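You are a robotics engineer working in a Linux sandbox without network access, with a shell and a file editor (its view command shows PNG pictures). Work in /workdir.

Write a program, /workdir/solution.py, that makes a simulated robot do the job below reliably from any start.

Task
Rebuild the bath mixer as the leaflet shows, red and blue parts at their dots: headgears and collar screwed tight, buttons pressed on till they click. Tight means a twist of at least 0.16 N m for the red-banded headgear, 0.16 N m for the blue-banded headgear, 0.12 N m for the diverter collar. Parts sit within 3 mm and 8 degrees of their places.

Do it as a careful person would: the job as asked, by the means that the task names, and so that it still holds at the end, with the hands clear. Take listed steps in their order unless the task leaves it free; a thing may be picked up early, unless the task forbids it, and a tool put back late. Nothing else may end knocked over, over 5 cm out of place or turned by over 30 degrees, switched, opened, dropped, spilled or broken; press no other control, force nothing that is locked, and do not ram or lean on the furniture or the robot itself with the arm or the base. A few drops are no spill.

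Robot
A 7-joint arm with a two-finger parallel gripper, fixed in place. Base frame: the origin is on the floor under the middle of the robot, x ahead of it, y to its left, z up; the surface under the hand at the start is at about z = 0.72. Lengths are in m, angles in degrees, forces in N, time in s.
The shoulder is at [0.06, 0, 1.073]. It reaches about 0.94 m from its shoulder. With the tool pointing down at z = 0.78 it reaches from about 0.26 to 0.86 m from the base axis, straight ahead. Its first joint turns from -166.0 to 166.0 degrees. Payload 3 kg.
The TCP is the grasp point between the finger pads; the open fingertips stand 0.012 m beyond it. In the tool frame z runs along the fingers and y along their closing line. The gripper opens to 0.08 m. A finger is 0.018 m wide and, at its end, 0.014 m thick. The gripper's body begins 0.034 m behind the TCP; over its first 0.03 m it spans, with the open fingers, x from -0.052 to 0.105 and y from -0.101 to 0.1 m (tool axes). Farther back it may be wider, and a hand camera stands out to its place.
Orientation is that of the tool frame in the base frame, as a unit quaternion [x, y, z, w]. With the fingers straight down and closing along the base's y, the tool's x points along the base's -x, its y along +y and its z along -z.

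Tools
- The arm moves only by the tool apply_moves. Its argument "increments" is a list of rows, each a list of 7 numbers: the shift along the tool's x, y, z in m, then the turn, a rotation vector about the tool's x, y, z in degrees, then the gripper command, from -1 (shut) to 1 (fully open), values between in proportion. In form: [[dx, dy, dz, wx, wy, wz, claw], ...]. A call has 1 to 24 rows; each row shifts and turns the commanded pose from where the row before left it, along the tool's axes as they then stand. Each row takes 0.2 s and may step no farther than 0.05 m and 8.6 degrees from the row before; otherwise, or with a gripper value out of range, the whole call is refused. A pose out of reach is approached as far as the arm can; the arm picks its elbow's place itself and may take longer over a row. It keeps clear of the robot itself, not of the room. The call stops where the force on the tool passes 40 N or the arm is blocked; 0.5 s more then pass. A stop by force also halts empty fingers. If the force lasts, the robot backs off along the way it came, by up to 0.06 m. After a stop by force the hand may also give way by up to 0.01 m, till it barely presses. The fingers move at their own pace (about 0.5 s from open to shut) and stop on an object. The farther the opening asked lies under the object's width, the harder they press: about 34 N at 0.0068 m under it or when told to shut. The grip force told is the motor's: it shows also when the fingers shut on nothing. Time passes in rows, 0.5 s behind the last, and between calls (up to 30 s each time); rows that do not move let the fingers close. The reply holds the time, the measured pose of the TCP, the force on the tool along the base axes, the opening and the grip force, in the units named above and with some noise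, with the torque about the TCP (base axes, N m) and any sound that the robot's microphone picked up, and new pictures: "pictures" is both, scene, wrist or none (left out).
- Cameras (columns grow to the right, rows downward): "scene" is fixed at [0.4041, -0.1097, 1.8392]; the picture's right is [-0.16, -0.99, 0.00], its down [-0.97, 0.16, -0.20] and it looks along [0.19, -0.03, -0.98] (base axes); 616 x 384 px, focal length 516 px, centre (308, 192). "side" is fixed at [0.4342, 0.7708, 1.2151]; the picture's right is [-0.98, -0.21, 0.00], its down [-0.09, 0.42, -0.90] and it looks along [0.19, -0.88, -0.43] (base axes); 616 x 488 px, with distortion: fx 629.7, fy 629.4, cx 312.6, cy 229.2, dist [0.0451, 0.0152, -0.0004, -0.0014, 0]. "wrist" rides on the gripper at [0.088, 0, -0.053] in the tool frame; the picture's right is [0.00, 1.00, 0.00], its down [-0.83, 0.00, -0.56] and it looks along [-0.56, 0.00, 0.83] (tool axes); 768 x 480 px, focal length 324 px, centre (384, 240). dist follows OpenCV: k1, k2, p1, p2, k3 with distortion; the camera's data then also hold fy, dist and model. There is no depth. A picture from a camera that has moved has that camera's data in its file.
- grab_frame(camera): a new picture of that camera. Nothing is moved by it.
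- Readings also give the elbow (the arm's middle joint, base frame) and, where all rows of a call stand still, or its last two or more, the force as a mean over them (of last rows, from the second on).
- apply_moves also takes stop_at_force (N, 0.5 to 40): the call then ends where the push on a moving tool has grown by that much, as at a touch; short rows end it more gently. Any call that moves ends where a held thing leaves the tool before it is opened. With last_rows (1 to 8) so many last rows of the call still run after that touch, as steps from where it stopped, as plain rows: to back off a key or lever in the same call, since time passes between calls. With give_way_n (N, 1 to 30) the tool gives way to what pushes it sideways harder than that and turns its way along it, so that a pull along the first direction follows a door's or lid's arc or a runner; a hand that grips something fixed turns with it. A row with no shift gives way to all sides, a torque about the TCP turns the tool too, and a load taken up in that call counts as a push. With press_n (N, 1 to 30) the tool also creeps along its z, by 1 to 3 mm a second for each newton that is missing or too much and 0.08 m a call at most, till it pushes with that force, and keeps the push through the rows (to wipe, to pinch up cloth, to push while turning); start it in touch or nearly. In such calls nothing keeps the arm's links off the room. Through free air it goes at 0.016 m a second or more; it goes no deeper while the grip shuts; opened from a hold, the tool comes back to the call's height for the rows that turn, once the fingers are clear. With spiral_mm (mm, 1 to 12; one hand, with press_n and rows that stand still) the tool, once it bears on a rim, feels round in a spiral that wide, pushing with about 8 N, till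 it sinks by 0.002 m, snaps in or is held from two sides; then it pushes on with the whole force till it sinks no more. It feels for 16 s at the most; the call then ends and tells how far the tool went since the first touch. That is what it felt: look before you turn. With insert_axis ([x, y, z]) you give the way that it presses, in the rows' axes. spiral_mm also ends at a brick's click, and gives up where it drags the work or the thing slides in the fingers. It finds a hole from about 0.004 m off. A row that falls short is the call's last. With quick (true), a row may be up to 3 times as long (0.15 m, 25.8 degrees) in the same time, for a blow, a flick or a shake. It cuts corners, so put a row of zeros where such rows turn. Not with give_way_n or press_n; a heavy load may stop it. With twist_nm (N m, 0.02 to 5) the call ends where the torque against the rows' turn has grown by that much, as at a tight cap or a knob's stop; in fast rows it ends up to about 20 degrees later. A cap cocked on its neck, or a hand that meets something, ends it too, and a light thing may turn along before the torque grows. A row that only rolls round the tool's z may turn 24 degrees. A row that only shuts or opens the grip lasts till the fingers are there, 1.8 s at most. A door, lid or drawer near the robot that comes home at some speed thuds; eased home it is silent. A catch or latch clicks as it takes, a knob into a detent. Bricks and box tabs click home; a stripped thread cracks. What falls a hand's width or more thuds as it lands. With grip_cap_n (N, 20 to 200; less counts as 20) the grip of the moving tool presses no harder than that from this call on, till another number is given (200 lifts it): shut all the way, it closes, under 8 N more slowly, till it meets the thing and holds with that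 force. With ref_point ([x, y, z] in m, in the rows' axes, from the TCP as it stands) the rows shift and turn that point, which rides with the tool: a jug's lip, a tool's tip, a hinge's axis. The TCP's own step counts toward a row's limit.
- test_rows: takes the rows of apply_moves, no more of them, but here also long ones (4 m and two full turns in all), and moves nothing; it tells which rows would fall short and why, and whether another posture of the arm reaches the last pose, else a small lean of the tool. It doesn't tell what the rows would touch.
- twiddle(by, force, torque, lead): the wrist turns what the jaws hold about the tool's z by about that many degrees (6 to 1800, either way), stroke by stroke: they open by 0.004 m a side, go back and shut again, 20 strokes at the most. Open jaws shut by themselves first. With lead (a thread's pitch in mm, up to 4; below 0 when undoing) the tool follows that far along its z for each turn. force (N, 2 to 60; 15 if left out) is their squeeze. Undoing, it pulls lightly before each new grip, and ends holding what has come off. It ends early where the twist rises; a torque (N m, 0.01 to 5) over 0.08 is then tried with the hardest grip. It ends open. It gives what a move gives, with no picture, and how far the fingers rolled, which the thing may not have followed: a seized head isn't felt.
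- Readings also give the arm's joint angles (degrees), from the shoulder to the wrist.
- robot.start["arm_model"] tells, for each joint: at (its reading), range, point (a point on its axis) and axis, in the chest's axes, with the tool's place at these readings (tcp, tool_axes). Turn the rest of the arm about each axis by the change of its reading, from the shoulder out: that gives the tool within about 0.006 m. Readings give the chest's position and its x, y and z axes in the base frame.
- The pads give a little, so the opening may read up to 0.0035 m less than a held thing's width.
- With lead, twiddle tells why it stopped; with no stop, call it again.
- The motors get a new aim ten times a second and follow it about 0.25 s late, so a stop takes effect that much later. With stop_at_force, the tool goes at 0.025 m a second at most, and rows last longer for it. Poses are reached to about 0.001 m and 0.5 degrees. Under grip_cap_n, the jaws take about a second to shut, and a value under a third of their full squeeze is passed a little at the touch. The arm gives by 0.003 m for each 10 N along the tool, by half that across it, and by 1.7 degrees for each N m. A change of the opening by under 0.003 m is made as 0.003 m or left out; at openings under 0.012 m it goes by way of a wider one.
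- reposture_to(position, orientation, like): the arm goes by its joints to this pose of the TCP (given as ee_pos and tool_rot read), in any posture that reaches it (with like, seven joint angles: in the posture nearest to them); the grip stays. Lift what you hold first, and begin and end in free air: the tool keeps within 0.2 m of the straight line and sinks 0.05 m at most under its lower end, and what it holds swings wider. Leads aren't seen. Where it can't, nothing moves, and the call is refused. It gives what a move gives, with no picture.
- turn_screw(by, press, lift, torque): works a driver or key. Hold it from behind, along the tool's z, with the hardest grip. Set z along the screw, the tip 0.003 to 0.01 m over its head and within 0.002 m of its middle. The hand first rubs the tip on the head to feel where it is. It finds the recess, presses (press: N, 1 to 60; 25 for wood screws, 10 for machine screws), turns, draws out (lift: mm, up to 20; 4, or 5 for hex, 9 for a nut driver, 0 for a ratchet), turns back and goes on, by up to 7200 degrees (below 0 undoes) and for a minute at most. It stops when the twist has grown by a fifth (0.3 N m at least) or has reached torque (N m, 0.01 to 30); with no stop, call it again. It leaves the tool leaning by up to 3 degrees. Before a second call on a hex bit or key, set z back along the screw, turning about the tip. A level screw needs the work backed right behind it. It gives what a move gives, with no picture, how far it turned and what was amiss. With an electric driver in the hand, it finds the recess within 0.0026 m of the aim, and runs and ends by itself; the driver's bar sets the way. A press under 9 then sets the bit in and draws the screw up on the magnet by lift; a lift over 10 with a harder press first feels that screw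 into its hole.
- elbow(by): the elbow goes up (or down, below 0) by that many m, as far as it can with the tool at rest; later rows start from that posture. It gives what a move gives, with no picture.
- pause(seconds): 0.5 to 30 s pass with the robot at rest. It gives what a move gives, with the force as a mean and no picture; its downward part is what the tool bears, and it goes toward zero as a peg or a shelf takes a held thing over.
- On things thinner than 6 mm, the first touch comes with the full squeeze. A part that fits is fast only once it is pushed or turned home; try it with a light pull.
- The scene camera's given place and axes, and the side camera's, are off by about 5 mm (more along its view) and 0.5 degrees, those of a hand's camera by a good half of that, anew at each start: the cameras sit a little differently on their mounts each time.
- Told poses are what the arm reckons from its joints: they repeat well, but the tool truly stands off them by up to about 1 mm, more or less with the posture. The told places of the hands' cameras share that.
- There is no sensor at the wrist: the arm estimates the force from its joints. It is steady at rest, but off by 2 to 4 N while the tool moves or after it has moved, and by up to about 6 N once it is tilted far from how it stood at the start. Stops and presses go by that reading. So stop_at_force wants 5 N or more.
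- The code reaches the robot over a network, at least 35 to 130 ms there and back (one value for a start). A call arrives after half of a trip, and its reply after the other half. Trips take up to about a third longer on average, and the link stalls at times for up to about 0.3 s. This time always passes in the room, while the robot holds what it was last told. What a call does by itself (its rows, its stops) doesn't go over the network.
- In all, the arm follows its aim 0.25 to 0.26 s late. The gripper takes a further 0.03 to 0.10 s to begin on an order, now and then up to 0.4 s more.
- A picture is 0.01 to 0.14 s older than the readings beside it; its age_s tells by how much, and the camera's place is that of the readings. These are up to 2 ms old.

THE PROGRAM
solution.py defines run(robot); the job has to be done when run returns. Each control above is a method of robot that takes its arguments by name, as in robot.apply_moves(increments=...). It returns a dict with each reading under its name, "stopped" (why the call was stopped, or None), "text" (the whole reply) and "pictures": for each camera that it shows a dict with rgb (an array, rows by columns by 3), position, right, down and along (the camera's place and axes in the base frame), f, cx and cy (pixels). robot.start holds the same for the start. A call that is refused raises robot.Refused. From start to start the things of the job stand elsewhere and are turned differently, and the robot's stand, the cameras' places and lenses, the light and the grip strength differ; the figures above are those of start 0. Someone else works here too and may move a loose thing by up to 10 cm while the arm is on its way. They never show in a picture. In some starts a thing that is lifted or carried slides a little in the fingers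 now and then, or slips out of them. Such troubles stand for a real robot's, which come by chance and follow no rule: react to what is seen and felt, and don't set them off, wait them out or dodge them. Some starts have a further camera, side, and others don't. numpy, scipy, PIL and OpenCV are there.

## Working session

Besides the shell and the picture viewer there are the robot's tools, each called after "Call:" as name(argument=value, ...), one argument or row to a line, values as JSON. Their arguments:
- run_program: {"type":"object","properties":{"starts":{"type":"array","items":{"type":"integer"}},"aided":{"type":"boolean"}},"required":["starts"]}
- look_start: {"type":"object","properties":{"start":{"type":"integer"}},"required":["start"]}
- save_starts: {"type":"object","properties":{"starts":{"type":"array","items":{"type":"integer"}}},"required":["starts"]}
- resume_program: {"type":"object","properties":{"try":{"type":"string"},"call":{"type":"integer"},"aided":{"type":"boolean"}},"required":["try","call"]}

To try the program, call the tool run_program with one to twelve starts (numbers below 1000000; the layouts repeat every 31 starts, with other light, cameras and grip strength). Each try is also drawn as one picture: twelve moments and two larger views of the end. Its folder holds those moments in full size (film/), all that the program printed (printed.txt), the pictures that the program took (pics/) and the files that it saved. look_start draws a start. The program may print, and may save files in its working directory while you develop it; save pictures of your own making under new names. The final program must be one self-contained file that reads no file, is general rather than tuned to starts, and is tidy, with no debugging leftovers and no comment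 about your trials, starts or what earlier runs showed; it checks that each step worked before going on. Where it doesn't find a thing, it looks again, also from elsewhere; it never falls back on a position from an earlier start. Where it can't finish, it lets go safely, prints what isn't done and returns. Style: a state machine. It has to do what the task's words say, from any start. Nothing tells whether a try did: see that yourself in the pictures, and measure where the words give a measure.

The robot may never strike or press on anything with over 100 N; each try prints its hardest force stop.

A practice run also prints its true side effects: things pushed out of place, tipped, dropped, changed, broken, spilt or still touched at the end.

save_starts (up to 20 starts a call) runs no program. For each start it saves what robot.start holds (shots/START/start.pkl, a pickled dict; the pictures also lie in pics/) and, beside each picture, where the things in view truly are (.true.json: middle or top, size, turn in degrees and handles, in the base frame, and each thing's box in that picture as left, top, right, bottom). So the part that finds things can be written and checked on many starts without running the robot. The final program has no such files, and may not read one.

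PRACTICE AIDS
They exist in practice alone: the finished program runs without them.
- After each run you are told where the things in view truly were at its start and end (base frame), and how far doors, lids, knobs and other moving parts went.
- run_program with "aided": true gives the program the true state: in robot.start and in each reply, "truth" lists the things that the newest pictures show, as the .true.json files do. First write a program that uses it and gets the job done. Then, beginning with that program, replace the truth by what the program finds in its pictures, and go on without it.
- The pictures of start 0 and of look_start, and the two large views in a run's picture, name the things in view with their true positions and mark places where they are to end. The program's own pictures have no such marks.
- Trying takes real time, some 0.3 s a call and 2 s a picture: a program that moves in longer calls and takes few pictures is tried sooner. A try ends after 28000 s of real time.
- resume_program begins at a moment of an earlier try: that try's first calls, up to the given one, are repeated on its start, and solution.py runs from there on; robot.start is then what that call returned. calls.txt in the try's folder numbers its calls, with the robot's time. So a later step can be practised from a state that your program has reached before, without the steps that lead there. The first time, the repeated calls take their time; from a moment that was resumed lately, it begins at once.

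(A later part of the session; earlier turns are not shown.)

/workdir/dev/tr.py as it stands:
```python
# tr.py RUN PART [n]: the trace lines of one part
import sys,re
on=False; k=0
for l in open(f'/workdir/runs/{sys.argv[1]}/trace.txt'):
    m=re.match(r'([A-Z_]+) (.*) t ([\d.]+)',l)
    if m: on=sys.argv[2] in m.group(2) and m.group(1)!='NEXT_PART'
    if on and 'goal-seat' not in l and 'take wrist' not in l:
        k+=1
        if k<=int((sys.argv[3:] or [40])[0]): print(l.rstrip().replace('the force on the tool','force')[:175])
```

Call:
run_program(
  starts=[0,1,4,7,12,16,17,18],
  aided=true,
)

```text
start 0: the program ran to its end; ended at 2192 s after 1162 calls; force stops 1, the hardest at 40 N; side effects: none; picture: runs/029_start0/film.png
truly, at the start (base frame, m): bath mixer body middle [0.665, -0.084, 0.766], turned -80.0 degrees; tap jumper middle [0.58, 0.27, 0.737], turned -90.0 degrees; fibre sealing ring middle [0.58, 0.15, 0.734], turned -90.0 degrees; bell shroud middle [0.65, 0.15, 0.742], turned -90.0 degrees; crosshead handle middle [0.708, 0.268, 0.732], turned -45.0 degrees; tap jumper middle [0.58, -0.31, 0.737], turned -90.0 degrees; fibre sealing ring middle [0.58, -0.43, 0.734], turned -90.0 degrees; bell shroud middle [0.65, -0.43, 0.742], turned -90.0 degrees; crosshead handle middle [0.708, -0.312, 0.732], turned -45.0 degrees; diverter piston middle [0.716, 0.138, 0.747], turned -90.0 degrees; red-banded headgear middle [0.64, 0.27, 0.754], turned -90.0 degrees; red tap button middle [0.714, 0.198, 0.73], turned -90.0 degrees; blue-banded headgear middle [0.64, -0.31, 0.754], turned -90.0 degrees; blue tap button middle [0.714, -0.382, 0.73], turned -90.0 degrees; diverter collar middle [0.716, -0.442, 0.731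], turned -90.0 degrees; hot tap tray middle [0.648, 0.21, 0.728], turned -90.0 degrees
truly, at the end (base frame, m): bath mixer body middle [0.666, -0.084, 0.766], turned -80.0 degrees; tap jumper middle [0.682, 0.01, 0.802], turned -19.0 degrees; fibre sealing ring middle [0.682, 0.01, 0.797], turned -110.0 degrees; bell shroud middle [0.682, 0.01, 0.813], turned -100.0 degrees; crosshead handle middle [0.682, 0.01, 0.84], turned -79.0 degrees; tap jumper middle [0.712, -0.168, 0.802], turned -71.0 degrees; fibre sealing ring middle [0.713, -0.167, 0.797], turned -69.0 degrees; bell shroud middle [0.712, -0.167, 0.813], turned -59.0 degrees; crosshead handle middle [0.712, -0.167, 0.84], turned -81.0 degrees; diverter piston middle [0.697, -0.079, 0.813], turned -101.0 degrees; red-banded headgear middle [0.681, 0.01, 0.826], turned -178.0 degrees; red tap button middle [0.681, 0.01, 0.855], turned 117.0 degrees; blue-banded headgear middle [0.712, -0.167, 0.826], turned -148.0 degrees; blue tap button middle [0.712, -0.167, 0.855], turned 155.0 degrees; diverter collar middle [0.697, -0.079, 0.809], turned -19.0 degrees; cold tap tray middle [0.648, -0.369, 0.728], turned -89.0 degrees
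settle rms [0.3 0.3 0.3] | >>> The mixer is rebuilt. t=2192.5 real=3155 cpu=369 MEASURE_BODY:1 SURVEY:15 MEASURE:33 PICK:30 CARRY:19 PRESS:2 PULL_TRAY:1 SCREW:3 TIGHTEN:3 SEARCH:7 PUT_DOWN:10 RETURN_TRAYS:2

start 1: the program ran to its end; ended at 1948 s after 1038 calls; force stops 0; side effects: bm tray a tipped; picture: runs/029_start1/film.png
truly, at the start (base frame, m): bath mixer body middle [0.557, 0.382, 0.766], turned -43.0 degrees; tap jumper middle [0.29, 0.601, 0.737], turned -45.0 degrees; fibre sealing ring middle [0.375, 0.516, 0.734], turned -45.0 degrees; bell shroud middle [0.424, 0.566, 0.742], turned -45.0 degrees; crosshead handle middle [0.382, 0.69, 0.732], turned 0.0 degrees; tap jumper middle [0.698, 0.204, 0.737], turned -54.0 degrees; fibre sealing ring middle [0.769, 0.107, 0.734], turned -54.0 degrees; bell shroud middle [0.825, 0.148, 0.742], turned -54.0 degrees; crosshead handle middle [0.802, 0.278, 0.732], turned -9.0 degrees; diverter piston middle [0.48, 0.604, 0.747], turned -45.0 degrees; red-banded headgear middle [0.332, 0.643, 0.754], turned -45.0 degrees; red tap button middle [0.472, 0.652, 0.73], turned 153.0 degrees; blue-banded headgear middle [0.746, 0.239, 0.754], turned -54.0 degrees; blue tap button middle [0.848, 0.225, 0.73], turned -54.0 degrees; diverter collar middle [0.885, 0.178, 0.731], turned -54.0 degrees; hot tap tray middle [0.381, 0.607, 0.728], turned -45.0 degrees
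truly, at the end (base frame, m): bath mixer body middle [0.556, 0.382, 0.766], turned -43.0 degrees; tap jumper middle [0.512, 0.467, 0.802], turned -69.0 degrees; fibre sealing ring middle [0.512, 0.467, 0.797], turned -58.0 degrees; bell shroud middle [0.512, 0.466, 0.813], turned -59.0 degrees; crosshead handle middle [0.512, 0.466, 0.841], turned -36.0 degrees; tap jumper middle [0.642, 0.343, 0.802], turned -33.0 degrees; fibre sealing ring middle [0.642, 0.344, 0.797], turned -37.0 degrees; bell shroud middle [0.643, 0.343, 0.813], turned -35.0 degrees; crosshead handle middle [0.642, 0.344, 0.84], turned -45.0 degrees; diverter piston middle [0.577, 0.405, 0.813], turned -65.0 degrees; red-banded headgear middle [0.512, 0.466, 0.826], turned -37.0 degrees; red tap button middle [0.277, 0.489, 0.737], turned -84.0 degrees; blue-banded headgear middle [0.643, 0.343, 0.826], turned -14.0 degrees; blue tap button middle [0.847, 0.223, 0.73], turned -54.0 degrees; diverter collar middle [0.577, 0.405, 0.809], turned 32.0 degrees; cold tap tray middle [0.787, 0.194, 0.728], turned -54.0 degrees
settle rms [0.3 0.3 0.4] | >>> Not done: hot button, cold button. t=1948.3 real=2791 cpu=270 MEASURE_BODY:1 MEASURE:28 PICK:25 CARRY:16 INSERT:12 PRESS:1 CHECK:12 PULL_TRAY:1 SCREW:3 TIGHTEN:3 SEARCH:11 PUT_DOWN:3 GIVE_UP:1 RETURN_TRAYS:2

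start 4: the program ran to its end; ended at 1704 s after 971 calls; force stops 0; side effects: none; picture: runs/029_start4/film.png
truly, at the start (base frame, m): bath mixer body middle [0.427, 0.505, 0.766], turned -46.0 degrees; tap jumper middle [0.149, 0.742, 0.737], turned -45.0 degrees; fibre sealing ring middle [0.233, 0.658, 0.734], turned -45.0 degrees; bell shroud middle [0.263, 0.723, 0.742], turned 138.0 degrees; crosshead handle middle [0.241, 0.832, 0.732], turned 0.0 degrees; tap jumper middle [0.559, 0.332, 0.737], turned -45.0 degrees; fibre sealing ring middle [0.644, 0.247, 0.734], turned -45.0 degrees; bell shroud middle [0.693, 0.297, 0.742], turned -45.0 degrees; crosshead handle middle [0.651, 0.421, 0.732], turned 0.0 degrees; diverter piston middle [0.338, 0.745, 0.747], turned -45.0 degrees; red-banded headgear middle [0.191, 0.785, 0.754], turned -45.0 degrees; red tap button middle [0.312, 0.769, 0.73], turned -97.0 degrees; blue-banded headgear middle [0.601, 0.375, 0.754], turned -45.0 degrees; blue tap button middle [0.704, 0.376, 0.73], turned -45.0 degrees; diverter collar middle [0.748, 0.335, 0.731], turned -45.0 degrees
truly, at the end (base frame, m): bath mixer body middle [0.427, 0.505, 0.766], turned -46.0 degrees; tap jumper middle [0.387, 0.591, 0.802], turned -63.0 degrees; fibre sealing ring middle [0.387, 0.592, 0.797], turned -61.0 degrees; bell shroud middle [0.386, 0.591, 0.813], turned 122.0 degrees; crosshead handle middle [0.386, 0.591, 0.84], turned 46.0 degrees; tap jumper middle [0.512, 0.461, 0.802], turned -31.0 degrees; fibre sealing ring middle [0.512, 0.462, 0.797], turned -161.0 degrees; bell shroud middle [0.512, 0.462, 0.813], turned -31.0 degrees; crosshead handle middle [0.512, 0.462, 0.84], turned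 43.0 degrees; diverter piston middle [0.449, 0.526, 0.813], turned -61.0 degrees; red-banded headgear middle [0.386, 0.591, 0.826], turned -39.0 degrees; red tap button middle [0.386, 0.591, 0.855], turned -114.0 degrees; blue-banded headgear middle [0.511, 0.462, 0.826], turned 13.0 degrees; blue tap button middle [0.512, 0.462, 0.856], turned -64.0 degrees; diverter collar middle [0.449, 0.526, 0.809], turned 28.0 degrees; cold tap tray middle [0.65, 0.338, 0.728], turned -45.0 degrees
settle rms [0.3 0.3 0.4] | >>> The mixer is rebuilt. t=1703.8 real=2537 cpu=154 MEASURE_BODY:1 SURVEY:15 MEASURE:23 PULL_TRAY:1 PICK:22 CARRY:19 PRESS:3 SEARCH:5 SCREW:3 TIGHTEN:3 PUT_DOWN:3 RETURN_TRAYS:2

start 7: the program ran to its end; ended at 1738 s after 1004 calls; force stops 0; side effects: none; picture: runs/029_start7/film.png
truly, at the start (base frame, m): bath mixer body middle [0.633, -0.113, 0.766], turned -92.0 degrees; tap jumper middle [0.58, 0.22, 0.737], turned -90.0 degrees; fibre sealing ring middle [0.58, 0.1, 0.734], turned -90.0 degrees; bell shroud middle [0.65, 0.1, 0.742], turned -90.0 degrees; crosshead handle middle [0.708, 0.218, 0.732], turned -45.0 degrees; tap jumper middle [0.58, -0.36, 0.737], turned -90.0 degrees; fibre sealing ring middle [0.58, -0.48, 0.734], turned -90.0 degrees; bell shroud middle [0.65, -0.48, 0.742], turned -90.0 degrees; crosshead handle middle [0.708, -0.362, 0.732], turned -45.0 degrees; diverter piston middle [0.716, 0.088, 0.747], turned -90.0 degrees; red-banded headgear middle [0.64, 0.22, 0.754], turned -90.0 degrees; red tap button middle [0.739, 0.137, 0.73], turned -112.0 degrees; blue-banded headgear middle [0.64, -0.36, 0.754], turned -90.0 degrees; blue tap button middle [0.714, -0.432, 0.73], turned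 -90.0 degrees; diverter collar middle [0.716, -0.492, 0.731], turned -90.0 degrees; cold tap tray middle [0.648, -0.42, 0.728], turned -90.0 degrees
truly, at the end (base frame, m): bath mixer body middle [0.632, -0.113, 0.766], turned -92.0 degrees; tap jumper middle [0.665, -0.025, 0.802], turned -112.0 degrees; fibre sealing ring middle [0.665, -0.024, 0.797], turned -111.0 degrees; bell shroud middle [0.665, -0.025, 0.813], turned -77.0 degrees; crosshead handle middle [0.665, -0.024, 0.84], turned -91.0 degrees; tap jumper middle [0.66, -0.204, 0.802], turned -73.0 degrees; fibre sealing ring middle [0.66, -0.204, 0.797], turned -71.0 degrees; bell shroud middle [0.66, -0.203, 0.813], turned -29.0 degrees; crosshead handle middle [0.66, -0.204, 0.84], turned -91.0 degrees; diverter piston middle [0.663, -0.114, 0.813], turned -113.0 degrees; red-banded headgear middle [0.665, -0.024, 0.826], turned -77.0 degrees; red tap button middle [0.665, -0.024, 0.855], turned -164.0 degrees; blue-banded headgear middle [0.66, -0.204, 0.826], turned -49.0 degrees; blue tap button middle [0.66, -0.204, 0.855], turned 176.0 degrees; diverter collar middle [0.662, -0.114, 0.809], turned -33.0 degrees; cold tap tray middle [0.645, -0.42, 0.728], turned -90.0 degrees
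settle rms [0.3 0.3 0.3] | >>> The mixer is rebuilt. t=1737.7 real=2624 cpu=195 MEASURE_BODY:1 SURVEY:15 MEASURE:25 PICK:24 CARRY:20 PRESS:3 PULL_TRAY:1 SCREW:3 TIGHTEN:3 SEARCH:6 PUT_DOWN:4 RETURN_TRAYS:2

start 12: the program ran to its end; ended at 1885 s after 1093 calls; force stops 0; side effects: none; picture: runs/029_start12/film.png
truly, at the start (base frame, m): bath mixer body middle [0.517, 0.491, 0.766], turned -49.0 degrees; tap jumper middle [0.219, 0.672, 0.737], turned -45.0 degrees; fibre sealing ring middle [0.304, 0.587, 0.734], turned -45.0 degrees; bell shroud middle [0.325, 0.649, 0.742], turned -38.0 degrees; crosshead handle middle [0.311, 0.761, 0.732], turned 0.0 degrees; tap jumper middle [0.632, 0.277, 0.737], turned -49.0 degrees; fibre sealing ring middle [0.71, 0.186, 0.734], turned -49.0 degrees; bell shroud middle [0.763, 0.232, 0.742], turned -49.0 degrees; crosshead handle middle [0.731, 0.359, 0.732], turned -4.0 degrees; diverter piston middle [0.409, 0.674, 0.747], turned -45.0 degrees; red-banded headgear middle [0.262, 0.714, 0.754], turned -45.0 degrees; red tap button middle [0.365, 0.716, 0.73], turned -45.0 degrees; blue-banded headgear middle [0.678, 0.316, 0.754], turned -49.0 degrees; blue tap button middle [0.781, 0.31, 0.73], turned -49.0 degrees; diverter collar middle [0.821, 0.265, 0.731], turned -49.0 degrees
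truly, at the end (base frame, m): bath mixer body middle [0.513, 0.492, 0.766], turned -48.0 degrees; tap jumper middle [0.476, 0.578, 0.802], turned -72.0 degrees; fibre sealing ring middle [0.475, 0.578, 0.797], turned -62.0 degrees; bell shroud middle [0.476, 0.579, 0.813], turned -55.0 degrees; crosshead handle middle [0.476, 0.579, 0.84], turned 43.0 degrees; tap jumper middle [0.596, 0.446, 0.802], turned -30.0 degrees; fibre sealing ring middle [0.596, 0.445, 0.797], turned -18.0 degrees; bell shroud middle [0.597, 0.445, 0.813], turned -28.0 degrees; crosshead handle middle [0.596, 0.445, 0.84], turned -46.0 degrees; diverter piston middle [0.536, 0.512, 0.813], turned -60.0 degrees; red-banded headgear middle [0.475, 0.579, 0.826], turned -32.0 degrees; red tap button middle [0.475, 0.579, 0.855], turned -62.0 degrees; blue-banded headgear middle [0.596, 0.446, 0.826], turned -4.0 degrees; blue tap button middle [0.596, 0.446, 0.855], turned -26.0 degrees; diverter collar middle [0.536, 0.512, 0.809], turned -82.0 degrees; cold tap tray middle [0.721, 0.274, 0.728], turned -50.0 degrees
settle rms [0.3 0.3 0.3] | >>> The mixer is rebuilt. t=1885.0 real=2931 cpu=223 MEASURE_BODY:2 SURVEY:16 MEASURE:26 PICK:24 CARRY:22 INSERT:16 PRESS:3 PULL_TRAY:2 SEARCH:5 PUT_DOWN:5 SCREW:3 TIGHTEN:3 RETURN_TRAYS:3

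start 16: the program ran to its end; ended at 1384 s after 836 calls; force stops 0; side effects: none; picture: runs/029_start16/film.png
truly, at the start (base frame, m): bath mixer body middle [0.614, 0.015, 0.766], turned -98.0 degrees; tap jumper middle [0.58, 0.37, 0.737], turned -90.0 degrees; fibre sealing ring middle [0.58, 0.25, 0.734], turned -90.0 degrees; bell shroud middle [0.65, 0.25, 0.742], turned -90.0 degrees; crosshead handle middle [0.708, 0.368, 0.732], turned -45.0 degrees; tap jumper middle [0.58, -0.21, 0.737], turned -90.0 degrees; fibre sealing ring middle [0.58, -0.33, 0.734], turned -90.0 degrees; bell shroud middle [0.65, -0.33, 0.742], turned -90.0 degrees; crosshead handle middle [0.708, -0.212, 0.732], turned -45.0 degrees; diverter piston middle [0.716, 0.238, 0.747], turned -90.0 degrees; red-banded headgear middle [0.64, 0.37, 0.754], turned -90.0 degrees; red tap button middle [0.727, 0.3, 0.73], turned 52.0 degrees; blue-banded headgear middle [0.64, -0.21, 0.754], turned -90.0 degrees; blue tap button middle [0.735, -0.295, 0.73], turned -42.0 degrees; diverter collar middle [0.716, -0.342, 0.731], turned -90.0 degrees
truly, at the end (base frame, m): bath mixer body middle [0.614, 0.014, 0.766], turned -98.0 degrees; tap jumper middle [0.657, 0.099, 0.802], turned -116.0 degrees; fibre sealing ring middle [0.657, 0.099, 0.797], turned -108.0 degrees; bell shroud middle [0.656, 0.099, 0.813], turned -99.0 degrees; crosshead handle middle [0.657, 0.099, 0.84], turned -6.0 degrees; tap jumper middle [0.632, -0.079, 0.802], turned -78.0 degrees; fibre sealing ring middle [0.633, -0.079, 0.797], turned -80.0 degrees; bell shroud middle [0.633, -0.079, 0.813], turned -68.0 degrees; crosshead handle middle [0.633, -0.079, 0.84], turned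 -97.0 degrees; diverter piston middle [0.645, 0.01, 0.813], turned -107.0 degrees; red-banded headgear middle [0.657, 0.099, 0.826], turned -74.0 degrees; red tap button middle [0.656, 0.099, 0.856], turned 54.0 degrees; blue-banded headgear middle [0.633, -0.079, 0.826], turned -42.0 degrees; blue tap button middle [0.633, -0.079, 0.856], turned -49.0 degrees; diverter collar middle [0.645, 0.01, 0.809], turned -4.0 degrees; cold tap tray middle [0.648, -0.27, 0.728], turned -90.0 degrees
settle rms [0.3 0.3 0.3] | >>> The mixer is rebuilt. t=1383.7 real=2154 cpu=131 MEASURE_BODY:1 MEASURE:19 PICK:19 CARRY:19 PRESS:2 SEARCH:5 SCREW:3 TIGHTEN:3 RETURN_TRAYS:1

start 17: the program ran to its end; ended at 1593 s after 920 calls; force stops 0; side effects: none; picture: runs/029_start17/film.png
truly, at the start (base frame, m): bath mixer body middle [0.704, -0.075, 0.766], turned -91.0 degrees; tap jumper middle [0.68, 0.27, 0.737], turned -90.0 degrees; fibre sealing ring middle [0.68, 0.15, 0.734], turned -90.0 degrees; bell shroud middle [0.732, 0.19, 0.742], turned 90.0 degrees; crosshead handle middle [0.808, 0.268, 0.732], turned -45.0 degrees; tap jumper middle [0.68, -0.31, 0.737], turned -90.0 degrees; fibre sealing ring middle [0.68, -0.43, 0.734], turned -90.0 degrees; bell shroud middle [0.708, -0.37, 0.742], turned -164.0 degrees; crosshead handle middle [0.808, -0.312, 0.732], turned -45.0 degrees; diverter piston middle [0.816, 0.138, 0.747], turned -90.0 degrees; red-banded headgear middle [0.74, 0.27, 0.754], turned -90.0 degrees; red tap button middle [0.837, 0.181, 0.73], turned 135.0 degrees; blue-banded headgear middle [0.74, -0.31, 0.754], turned -90.0 degrees; blue tap button middle [0.814, -0.382, 0.73], turned -90.0 degrees; diverter collar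 middle [0.816, -0.442, 0.731], turned -90.0 degrees; hot tap tray middle [0.748, 0.21, 0.728], turned -90.0 degrees
truly, at the end (base frame, m): bath mixer body middle [0.703, -0.076, 0.766], turned -91.0 degrees; tap jumper middle [0.735, 0.013, 0.802], turned -111.0 degrees; fibre sealing ring middle [0.736, 0.013, 0.797], turned -102.0 degrees; bell shroud middle [0.736, 0.013, 0.813], turned 69.0 degrees; crosshead handle middle [0.736, 0.013, 0.84], turned 0.0 degrees; tap jumper middle [0.732, -0.167, 0.802], turned -71.0 degrees; fibre sealing ring middle [0.731, -0.167, 0.797], turned -113.0 degrees; bell shroud middle [0.732, -0.167, 0.813], turned -136.0 degrees; crosshead handle middle [0.731, -0.167, 0.84], turned -92.0 degrees; diverter piston middle [0.734, -0.077, 0.813], turned -113.0 degrees; red-banded headgear middle [0.736, 0.013, 0.826], turned -86.0 degrees; red tap button middle [0.736, 0.013, 0.855], turned 134.0 degrees; blue-banded headgear middle [0.731, -0.167, 0.826], turned -38.0 degrees; blue tap button middle [0.731, -0.167, 0.855], turned -74.0 degrees; diverter collar middle [0.733, -0.077, 0.809], turned -7.0 degrees; cold tap tray middle [0.744, -0.37, 0.728], turned -90.0 degrees
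settle rms [0.4 0.3 0.3] | >>> The mixer is rebuilt. t=1592.7 real=2432 cpu=156 MEASURE_BODY:1 SURVEY:16 MEASURE:21 PICK:19 CARRY:19 PRESS:3 PULL_TRAY:2 SCREW:3 TIGHTEN:3 SEARCH:5 RETURN_TRAYS:3

start 18: the program ran to its end; ended at 1798 s after 1030 calls; force stops 0; side effects: bm gear cold was dropped, not set down; bm gear hot was dropped, not set down; bm cross hot was dropped, not set down; picture: runs/029_start18/film.png
truly, at the start (base frame, m): bath mixer body middle [0.654, -0.065, 0.766], turned -89.0 degrees; tap jumper middle [0.58, 0.27, 0.737], turned -90.0 degrees; fibre sealing ring middle [0.58, 0.15, 0.734], turned -90.0 degrees; bell shroud middle [0.65, 0.15, 0.742], turned -90.0 degrees; crosshead handle middle [0.708, 0.268, 0.732], turned -45.0 degrees; tap jumper middle [0.58, -0.31, 0.737], turned -90.0 degrees; fibre sealing ring middle [0.58, -0.43, 0.734], turned -90.0 degrees; bell shroud middle [0.642, -0.404, 0.742], turned 25.0 degrees; crosshead handle middle [0.708, -0.312, 0.732], turned -45.0 degrees; diverter piston middle [0.716, 0.138, 0.747], turned -90.0 degrees; red-banded headgear middle [0.64, 0.27, 0.754], turned -90.0 degrees; red tap button middle [0.727, 0.175, 0.73], turned -33.0 degrees; blue-banded headgear middle [0.64, -0.31, 0.754], turned -90.0 degrees; blue tap button middle [0.732, -0.385, 0.73], turned -18.0 degrees; diverter collar middle [0.716, -0.442, 0.731], turned -90.0 degrees; hot tap tray middle [0.648, 0.21, 0.728], turned -90.0 degrees
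truly, at the end (base frame, m): bath mixer body middle [0.654, -0.066, 0.766], turned -89.0 degrees; tap jumper middle [0.683, 0.025, 0.802], turned -130.0 degrees; fibre sealing ring middle [0.683, 0.024, 0.797], turned -108.0 degrees; bell shroud middle [0.683, 0.025, 0.813], turned -79.0 degrees; crosshead handle middle [0.683, 0.024, 0.84], turned 1.0 degrees; tap jumper middle [0.686, -0.155, 0.802], turned -79.0 degrees; fibre sealing ring middle [0.686, -0.155, 0.797], turned -69.0 degrees; bell shroud middle [0.686, -0.155, 0.813], turned 56.0 degrees; crosshead handle middle [0.686, -0.155, 0.84], turned -89.0 degrees; diverter piston middle [0.685, -0.066, 0.813], turned 56.0 degrees; red-banded headgear middle [0.683, 0.025, 0.826], turned -56.0 degrees; red tap button middle [0.683, 0.025, 0.855], turned -59.0 degrees; blue-banded headgear middle [0.686, -0.155, 0.826], turned 10.0 degrees; blue tap button middle [0.686, -0.155, 0.855], turned -25.0 degrees; diverter collar middle [0.685, -0.065, 0.809], turned -11.0 degrees; cold tap tray middle [0.646, -0.369, 0.728], turned -90.0 degrees
settle rms [0.3 0.3 0.3] | >>> The mixer is rebuilt. t=1797.9 real=2709 cpu=260 MEASURE_BODY:1 SURVEY:15 MEASURE:27 PICK:26 CARRY:20 SEARCH:6 PUT_DOWN:6 PRESS:3 PULL_TRAY:1 SCREW:3 TIGHTEN:3 RETURN_TRAYS:2
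```

```bash
cd /workdir; rm -rf tmp/src_029; cp -r src tmp/src_029; python3 dev/tr.py 029_start1 "hot button" 42 | cut -c1-160; echo; python3 dev/tr.py 029_start1 "hot handle" 40 | tail -12 | cut -c1-160
```

```text
SURVEY hot button t 1514.1
    leads #187 ['err [-1. -0.  0.] tilt 0 yaw 153.0 lean 0']
MEASURE hot button t 1521.5
    pin #190 0.89 z 4.6 lean 0.0 yaw 43.3 err [-0.8  0.5  0.6] tilt 0 yaw 153.0
PICK hot button t 1531.6
    grip wrist 72 tilt 0 open 36 cost 0.0 room 6.7
    gripped [ 0.2  0.  14.3] w 21.7 g 44.1
CARRY hot button t 1552.4
INJECT hot button far
>>> The hot button slipped out of the fingers.
SEARCH hot button t 1558.7
    leads #198 ['err [-3.   5.5 -9. ] tilt 130 yaw -65.0 lean 0']
MEASURE hot button t 1581.6
    pin #201 0.38 z 9.5 lean 0.0 yaw 43.3 err [-1.9  1.  -1.5] tilt 130 yaw -65.0
    any #201 0.78 z 20.8 lean 129.7 yaw 1.8 err [-1.1  0.9 -0. ] tilt 130 yaw -65.0
PICK hot button t 1592.3
    grip wrist -31 tilt 0 open 36 cost 15.0 room 31.7
    stop in row 8: force ch  F [0.1, -0.4, 2.1] T -0.03 wrist -31 w 35.3 z 0.7466
SEARCH hot button t 1613.3
    leads #204 ['err [ 0.5  8.5 -9. ] tilt 130 yaw -65.0 lean 0']
MEASURE hot button t 1626.2
    pin #207 0.43 z 9.7 lean 0.0 yaw 43.3 err [-2.1  1.5 -1.3] tilt 130 yaw -65.0
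    any #207 0.79 z 20.7 lean 129.3 yaw 22.7 err [-1.3  1.  -0.1] tilt 130 yaw -65.0
PICK hot button t 1636.9
    grip wrist 9 tilt 0 open 38 cost 23.1 room 18.8
    stop in row 5: force ch  F [1.4, 0.0, 0.9] T -0.01 wrist 9 w 38.0 z 0.76
SEARCH hot button t 1659.8
    leads #208 ['err [ 2.7  0.5 -4.8] tilt 130 yaw -65.0 lean 90']
MEASURE hot button t 1663.9
    pin #211 0.21 z 16.8 lean 90.0 yaw -13.7 err [-5.9 -1.2 -0.2] tilt 130 yaw -65.0
    any #211 0.78 z 20.7 lean 129.5 yaw 8.1 err [-1.2  0.9 -0.1] tilt 130 yaw -65.0
PICK hot button t 1675.0
    grip wrist 54 tilt 0 open 36 cost 22.5 room 10.4
    stop in row 5: force ch  F [2.1, -0.3, 1.5] T -0.09 wrist 54 w 35.7 z 0.7626
SEARCH hot button t 1695.2
    leads #221 ['err [206.5 -61.5  18. ] tilt 129 yaw -85.0 lean 0']
MEASURE hot button t 1735.6
    pin #224 -0.11 z 30.5 lean 0.0 yaw 43.3 err [196.5 -68.   19.5] tilt 128 yaw -86.0
    any #224 0.00 z 19.1 lean 90.0 yaw 13.3 err [222.2 -63.3   2.1] tilt 128 yaw -86.0
    pin #227 -0.12 z 26.0 lean 0.0 yaw 43.3 err [196.5 -61.   15. ] tilt 128 yaw -85.0
    any #227 0.00 z 18.0 lean 0.0 yaw 43.3 err [220. -66.   7.] tilt 128 yaw -85.0
MEASURE hot button t 1762.1

MEASURE hot handle t 1391.6
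    pin #165 0.55 z 4.5 lean 0.0 yaw 43.7 err [-1.7  0.5  0.5] tilt 0 yaw 0.0
PICK hot handle t 1401.7
    grip wrist -18 tilt 0 open 47 cost 0.0 room 30.1
    gripped [ 0.   0.  13.7] w 31.2 g 44.0
CARRY hot handle t 1419.9
    held #168 0.51 [ 0.   0.  13.7] lean 0.2 w 31.2 err [-1.4  0.2 -0. ] tilt 0 yaw -41.0
INSERT hot handle t 1424.6
    held #169 0.54 [ 0.   0.  13.7] lean 0.2 w 31.2 err [-0.6  0.3 -0.1] tilt 0 yaw -41.0
CHECK hot handle t 1438.5
    on_ #172 0.49 z 112.2 lean 0.0 yaw -0.7 err [-0.8  0.8  0.2] tilt 0 yaw -41.0
>>> The hot handle is fitted.
```

```bash
cd /workdir && grep -n -B7 -A5 "A move was stopped" runs/029_start0/trace.txt | cut -c1-170; grep -n "stop" runs/029_start0/trace.txt | grep -v "twist\|snap\|thud" | cut -c1-150 | head -20; echo; grep -n -B22 "^MEASURE_BODY" runs/029_start12/trace.txt | tail -24 | cut -c1-170
```

```text
410-    leads #233 ['err [ 3.5  0.5 -6. ] tilt 90 yaw -43.0 lean 0']
411-MEASURE cold button t 1901.2
412-    pin #236 0.31 z 8.4 lean 0.0 yaw -9.7 err [1.3 0.9 0.4] tilt 90 yaw -43.0
413-    any #236 0.58 z 13.5 lean 89.0 yaw 36.2 err [ 0.8  0.5 -0.4] tilt 90 yaw -43.0
414-PICK cold button t 1912.2
415-    grip wrist 11 tilt 0 open 34 cost 22.2 room 8.0
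416-    stop in row 1: the force on the tool pa  F [-1.8, -0.5, -0.3] T 0.02 wrist 12 w 34.3 z 0.7368 
417:>>> A move was stopped in PICK.
418-SEARCH cold button t 1950.0
419-    leads #237 ['err [ 4.   5.5 -6. ] tilt 90 yaw -43.0 lean 0']
420-MEASURE cold button t 1955.1
421-    pin #240 0.30 z 8.0 lean 0.0 yaw -9.7 err [ 1.7  0.7 -0. ] tilt 90 yaw -43.0
422-    any #240 0.58 z 13.5 lean 88.7 yaw 36.3 err [ 1.   0.6 -0.4] tilt 90 yaw -43.0
17:    stop in row 9: the force on the tool ch  F [-2.1, -0.3, 1.7] T 0.19 wrist 7 w 11.7 z 0.8389 foot 85.9
20:    stop in row 21: the force on the tool c  F [0.5, -0.7, 1.8] T 0.13 wrist 7 w 0.0 z 0.8487 
50:    stop in row 24: the torque grew by the   F [-0.8, -0.4, -0.2] T 0.08 wrist -38 w 31.0 z 0.816 
52:    stop in row 12: the torque grew by the   F [-0.2, 0.2, 0.4] T -0.04 wrist 71 w 31.0 z 0.8158 
86:    stop in row 4: the force on the tool ch  F [-0.5, -0.2, 2.0] T 0.13 wrist 91 w 8.6 z 0.7492 foot 4.3
213:    stop in row 19: the torque grew by the   F [0.2, 0.0, -0.4] T 0.05 wrist 35 w 23.5 z 0.8237 
215:    stop in row 8: the torque grew by the a  F [0.7, 0.3, 0.9] T -0.11 wrist 29 w 23.5 z 0.8237 
270:    stop in row 24: the torque grew by the   F [-0.9, 1.3, -1.2] T -0.22 wrist 22 w 23.3 z 0.8237 
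272:    stop in row 8: the torque grew by the a  F [1.0, 0.7, -0.8] T -0.08 wrist 16 w 23.3 z 0.8237 
306:    stop in row 24: the force on the tool c  F [-0.6, 0.7, -0.3] T 0.04 wrist 5 w 42.2 z 0.8403 foot 99.4
324:    stop in row 8: the force on the tool ch  F [-1.8, -0.6, 0.2] T 0.07 wrist -36 w 31.2 z 0.8666 foot 133.9
325:    stop in row 5: the force on the tool ch  F [-2.5, -0.6, 1.0] T -0.02 wrist -36 w 31.2 z 0.8667 foot 134.0
326:    stop in row 6: the force on the tool ch  F [-1.7, 0.3, 0.1] T -0.09 wrist -36 w 31.2 z 0.8671 foot 134.4
344:    stop in row 8: the force on the tool ch  F [-1.7, -0.1, -0.5] T -0.01 wrist -22 w 31.2 z 0.8664 foot 133.7
345:    stop in row 17: the force on the tool c  F [-2.4, 1.5, 0.3] T 0.12 wrist -22 w 31.2 z 0.8455 foot 112.8
416:    stop in row 1: the force on the tool pa  F [-1.8, -0.5, -0.3] T 0.02 wrist 12 w 34.3 z 0.7368 
417:>>> A move was stopped in PICK.
447:    stop in row 16: the force on the tool c  F [-1.4, 0.0, 0.2] T -0.15 wrist 4 w 18.7 z 0.8678 foot 133.8

--
61-    pin #44 0.10 z 5.5 lean 61.3 yaw 41.7 
62-    any #44 0.34 z 4.7 lean 0.0 yaw -41.4 
63-PICK diverter collar t 313.7
64-    grip wrist 3 tilt 0 open 47 cost 0.0 room 64.2
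65-    gripped [ 0.  -0.  14.5] w 30.5 g 26.9
66-CARRY diverter collar t 341.1
67-    held #47 0.39 [ 0.  -0.  14.5] lean 0.1 w 30.5 err [-0.  -0.6  0.7] tilt 179 yaw -14.0
68-    goal-seat [-0.   0.3  0. ] F [0.5, 1.0, 0.8]
69-INSERT diverter collar t 345.7
70-    held #48 0.39 [ 0.  -0.  14.5] lean 0.1 w 30.5 err [ 0.2 -0.4  0.9] tilt 179 yaw -14.0
71-    stop in row 19: the force on the tool c  F [1.9, 0.2, 1.9] T 0.08 wrist 44 w 30.5 z 0.8279 foot 93.7
72-    stop in row 6: the force on the tool ch  F [0.6, 0.1, 3.0] T -0.04 wrist 44 w 30.5 z 0.8276 foot 93.4
73-    stop in row 7: the force on the tool ch  F [1.6, 1.6, 3.0] T -0.04 wrist 44 w 30.5 z 0.8276 foot 93.4
74-    stop in row 6: the force on the tool ch  F [1.5, 0.8, 2.6] T -0.01 wrist 44 w 30.5 z 0.8274 foot 93.2
75-    stop in row 8: the force on the tool ch  F [-2.0, -2.4, 5.3] T 0.11 wrist 44 w 30.5 z 0.8263 foot 92.1
76-    stop in row 8: the force on the tool ch  F [-0.7, 0.4, 2.5] T 0.1 wrist 44 w 30.5 z 0.8265 foot 92.3
77-    stop in row 7: the force on the tool ch  F [-3.4, -1.8, 3.0] T 0.12 wrist 44 w 30.5 z 0.8265 foot 92.3
78-    stop in row 8: the force on the tool ch  F [-1.2, 0.0, 2.4] T 0.18 wrist 44 w 30.5 z 0.8264 foot 92.2
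79-    goal-seat [ 0.  -0.2  0. ] F [1.4, 1.3, 0.9]
80-CARRY diverter collar t 392.5
81-    held #49 0.20 [ 0.  -0.  14.5] lean 0.1 w 30.5 err [ 0.3 -1.3 -0.3] tilt 179 yaw -13.0
82-    goal-seat [ 0.  -0.2  0. ] F [0.8, 0.4, 1.3]
83:MEASURE_BODY diverter collar t 394.9
```

```bash
cd /workdir && ls && wc -l src/*.py && cat build.sh
```

```text
build.sh
dev
pics
py
runs
shots
solution.py
src
start0
tmp
  100 src/a_head.py
   98 src/b_picture.py
  222 src/c_shapes.py
  130 src/d_things.py
  214 src/e_find.py
  321 src/f_arm.py
  531 src/g_job.py
 1616 total
#!/bin/bash
# ./build.sh            -> final program;  ./build.sh dev [hook.py] -> with the development harness
cd /workdir
if [ "$1" = dev ]; then cat src/*.py dev/z_dev.py $2 > solution.py; else cat src/*.py > solution.py; fi
python3 -m py_compile solution.py && rm -rf __pycache__ && wc -l solution.py
```

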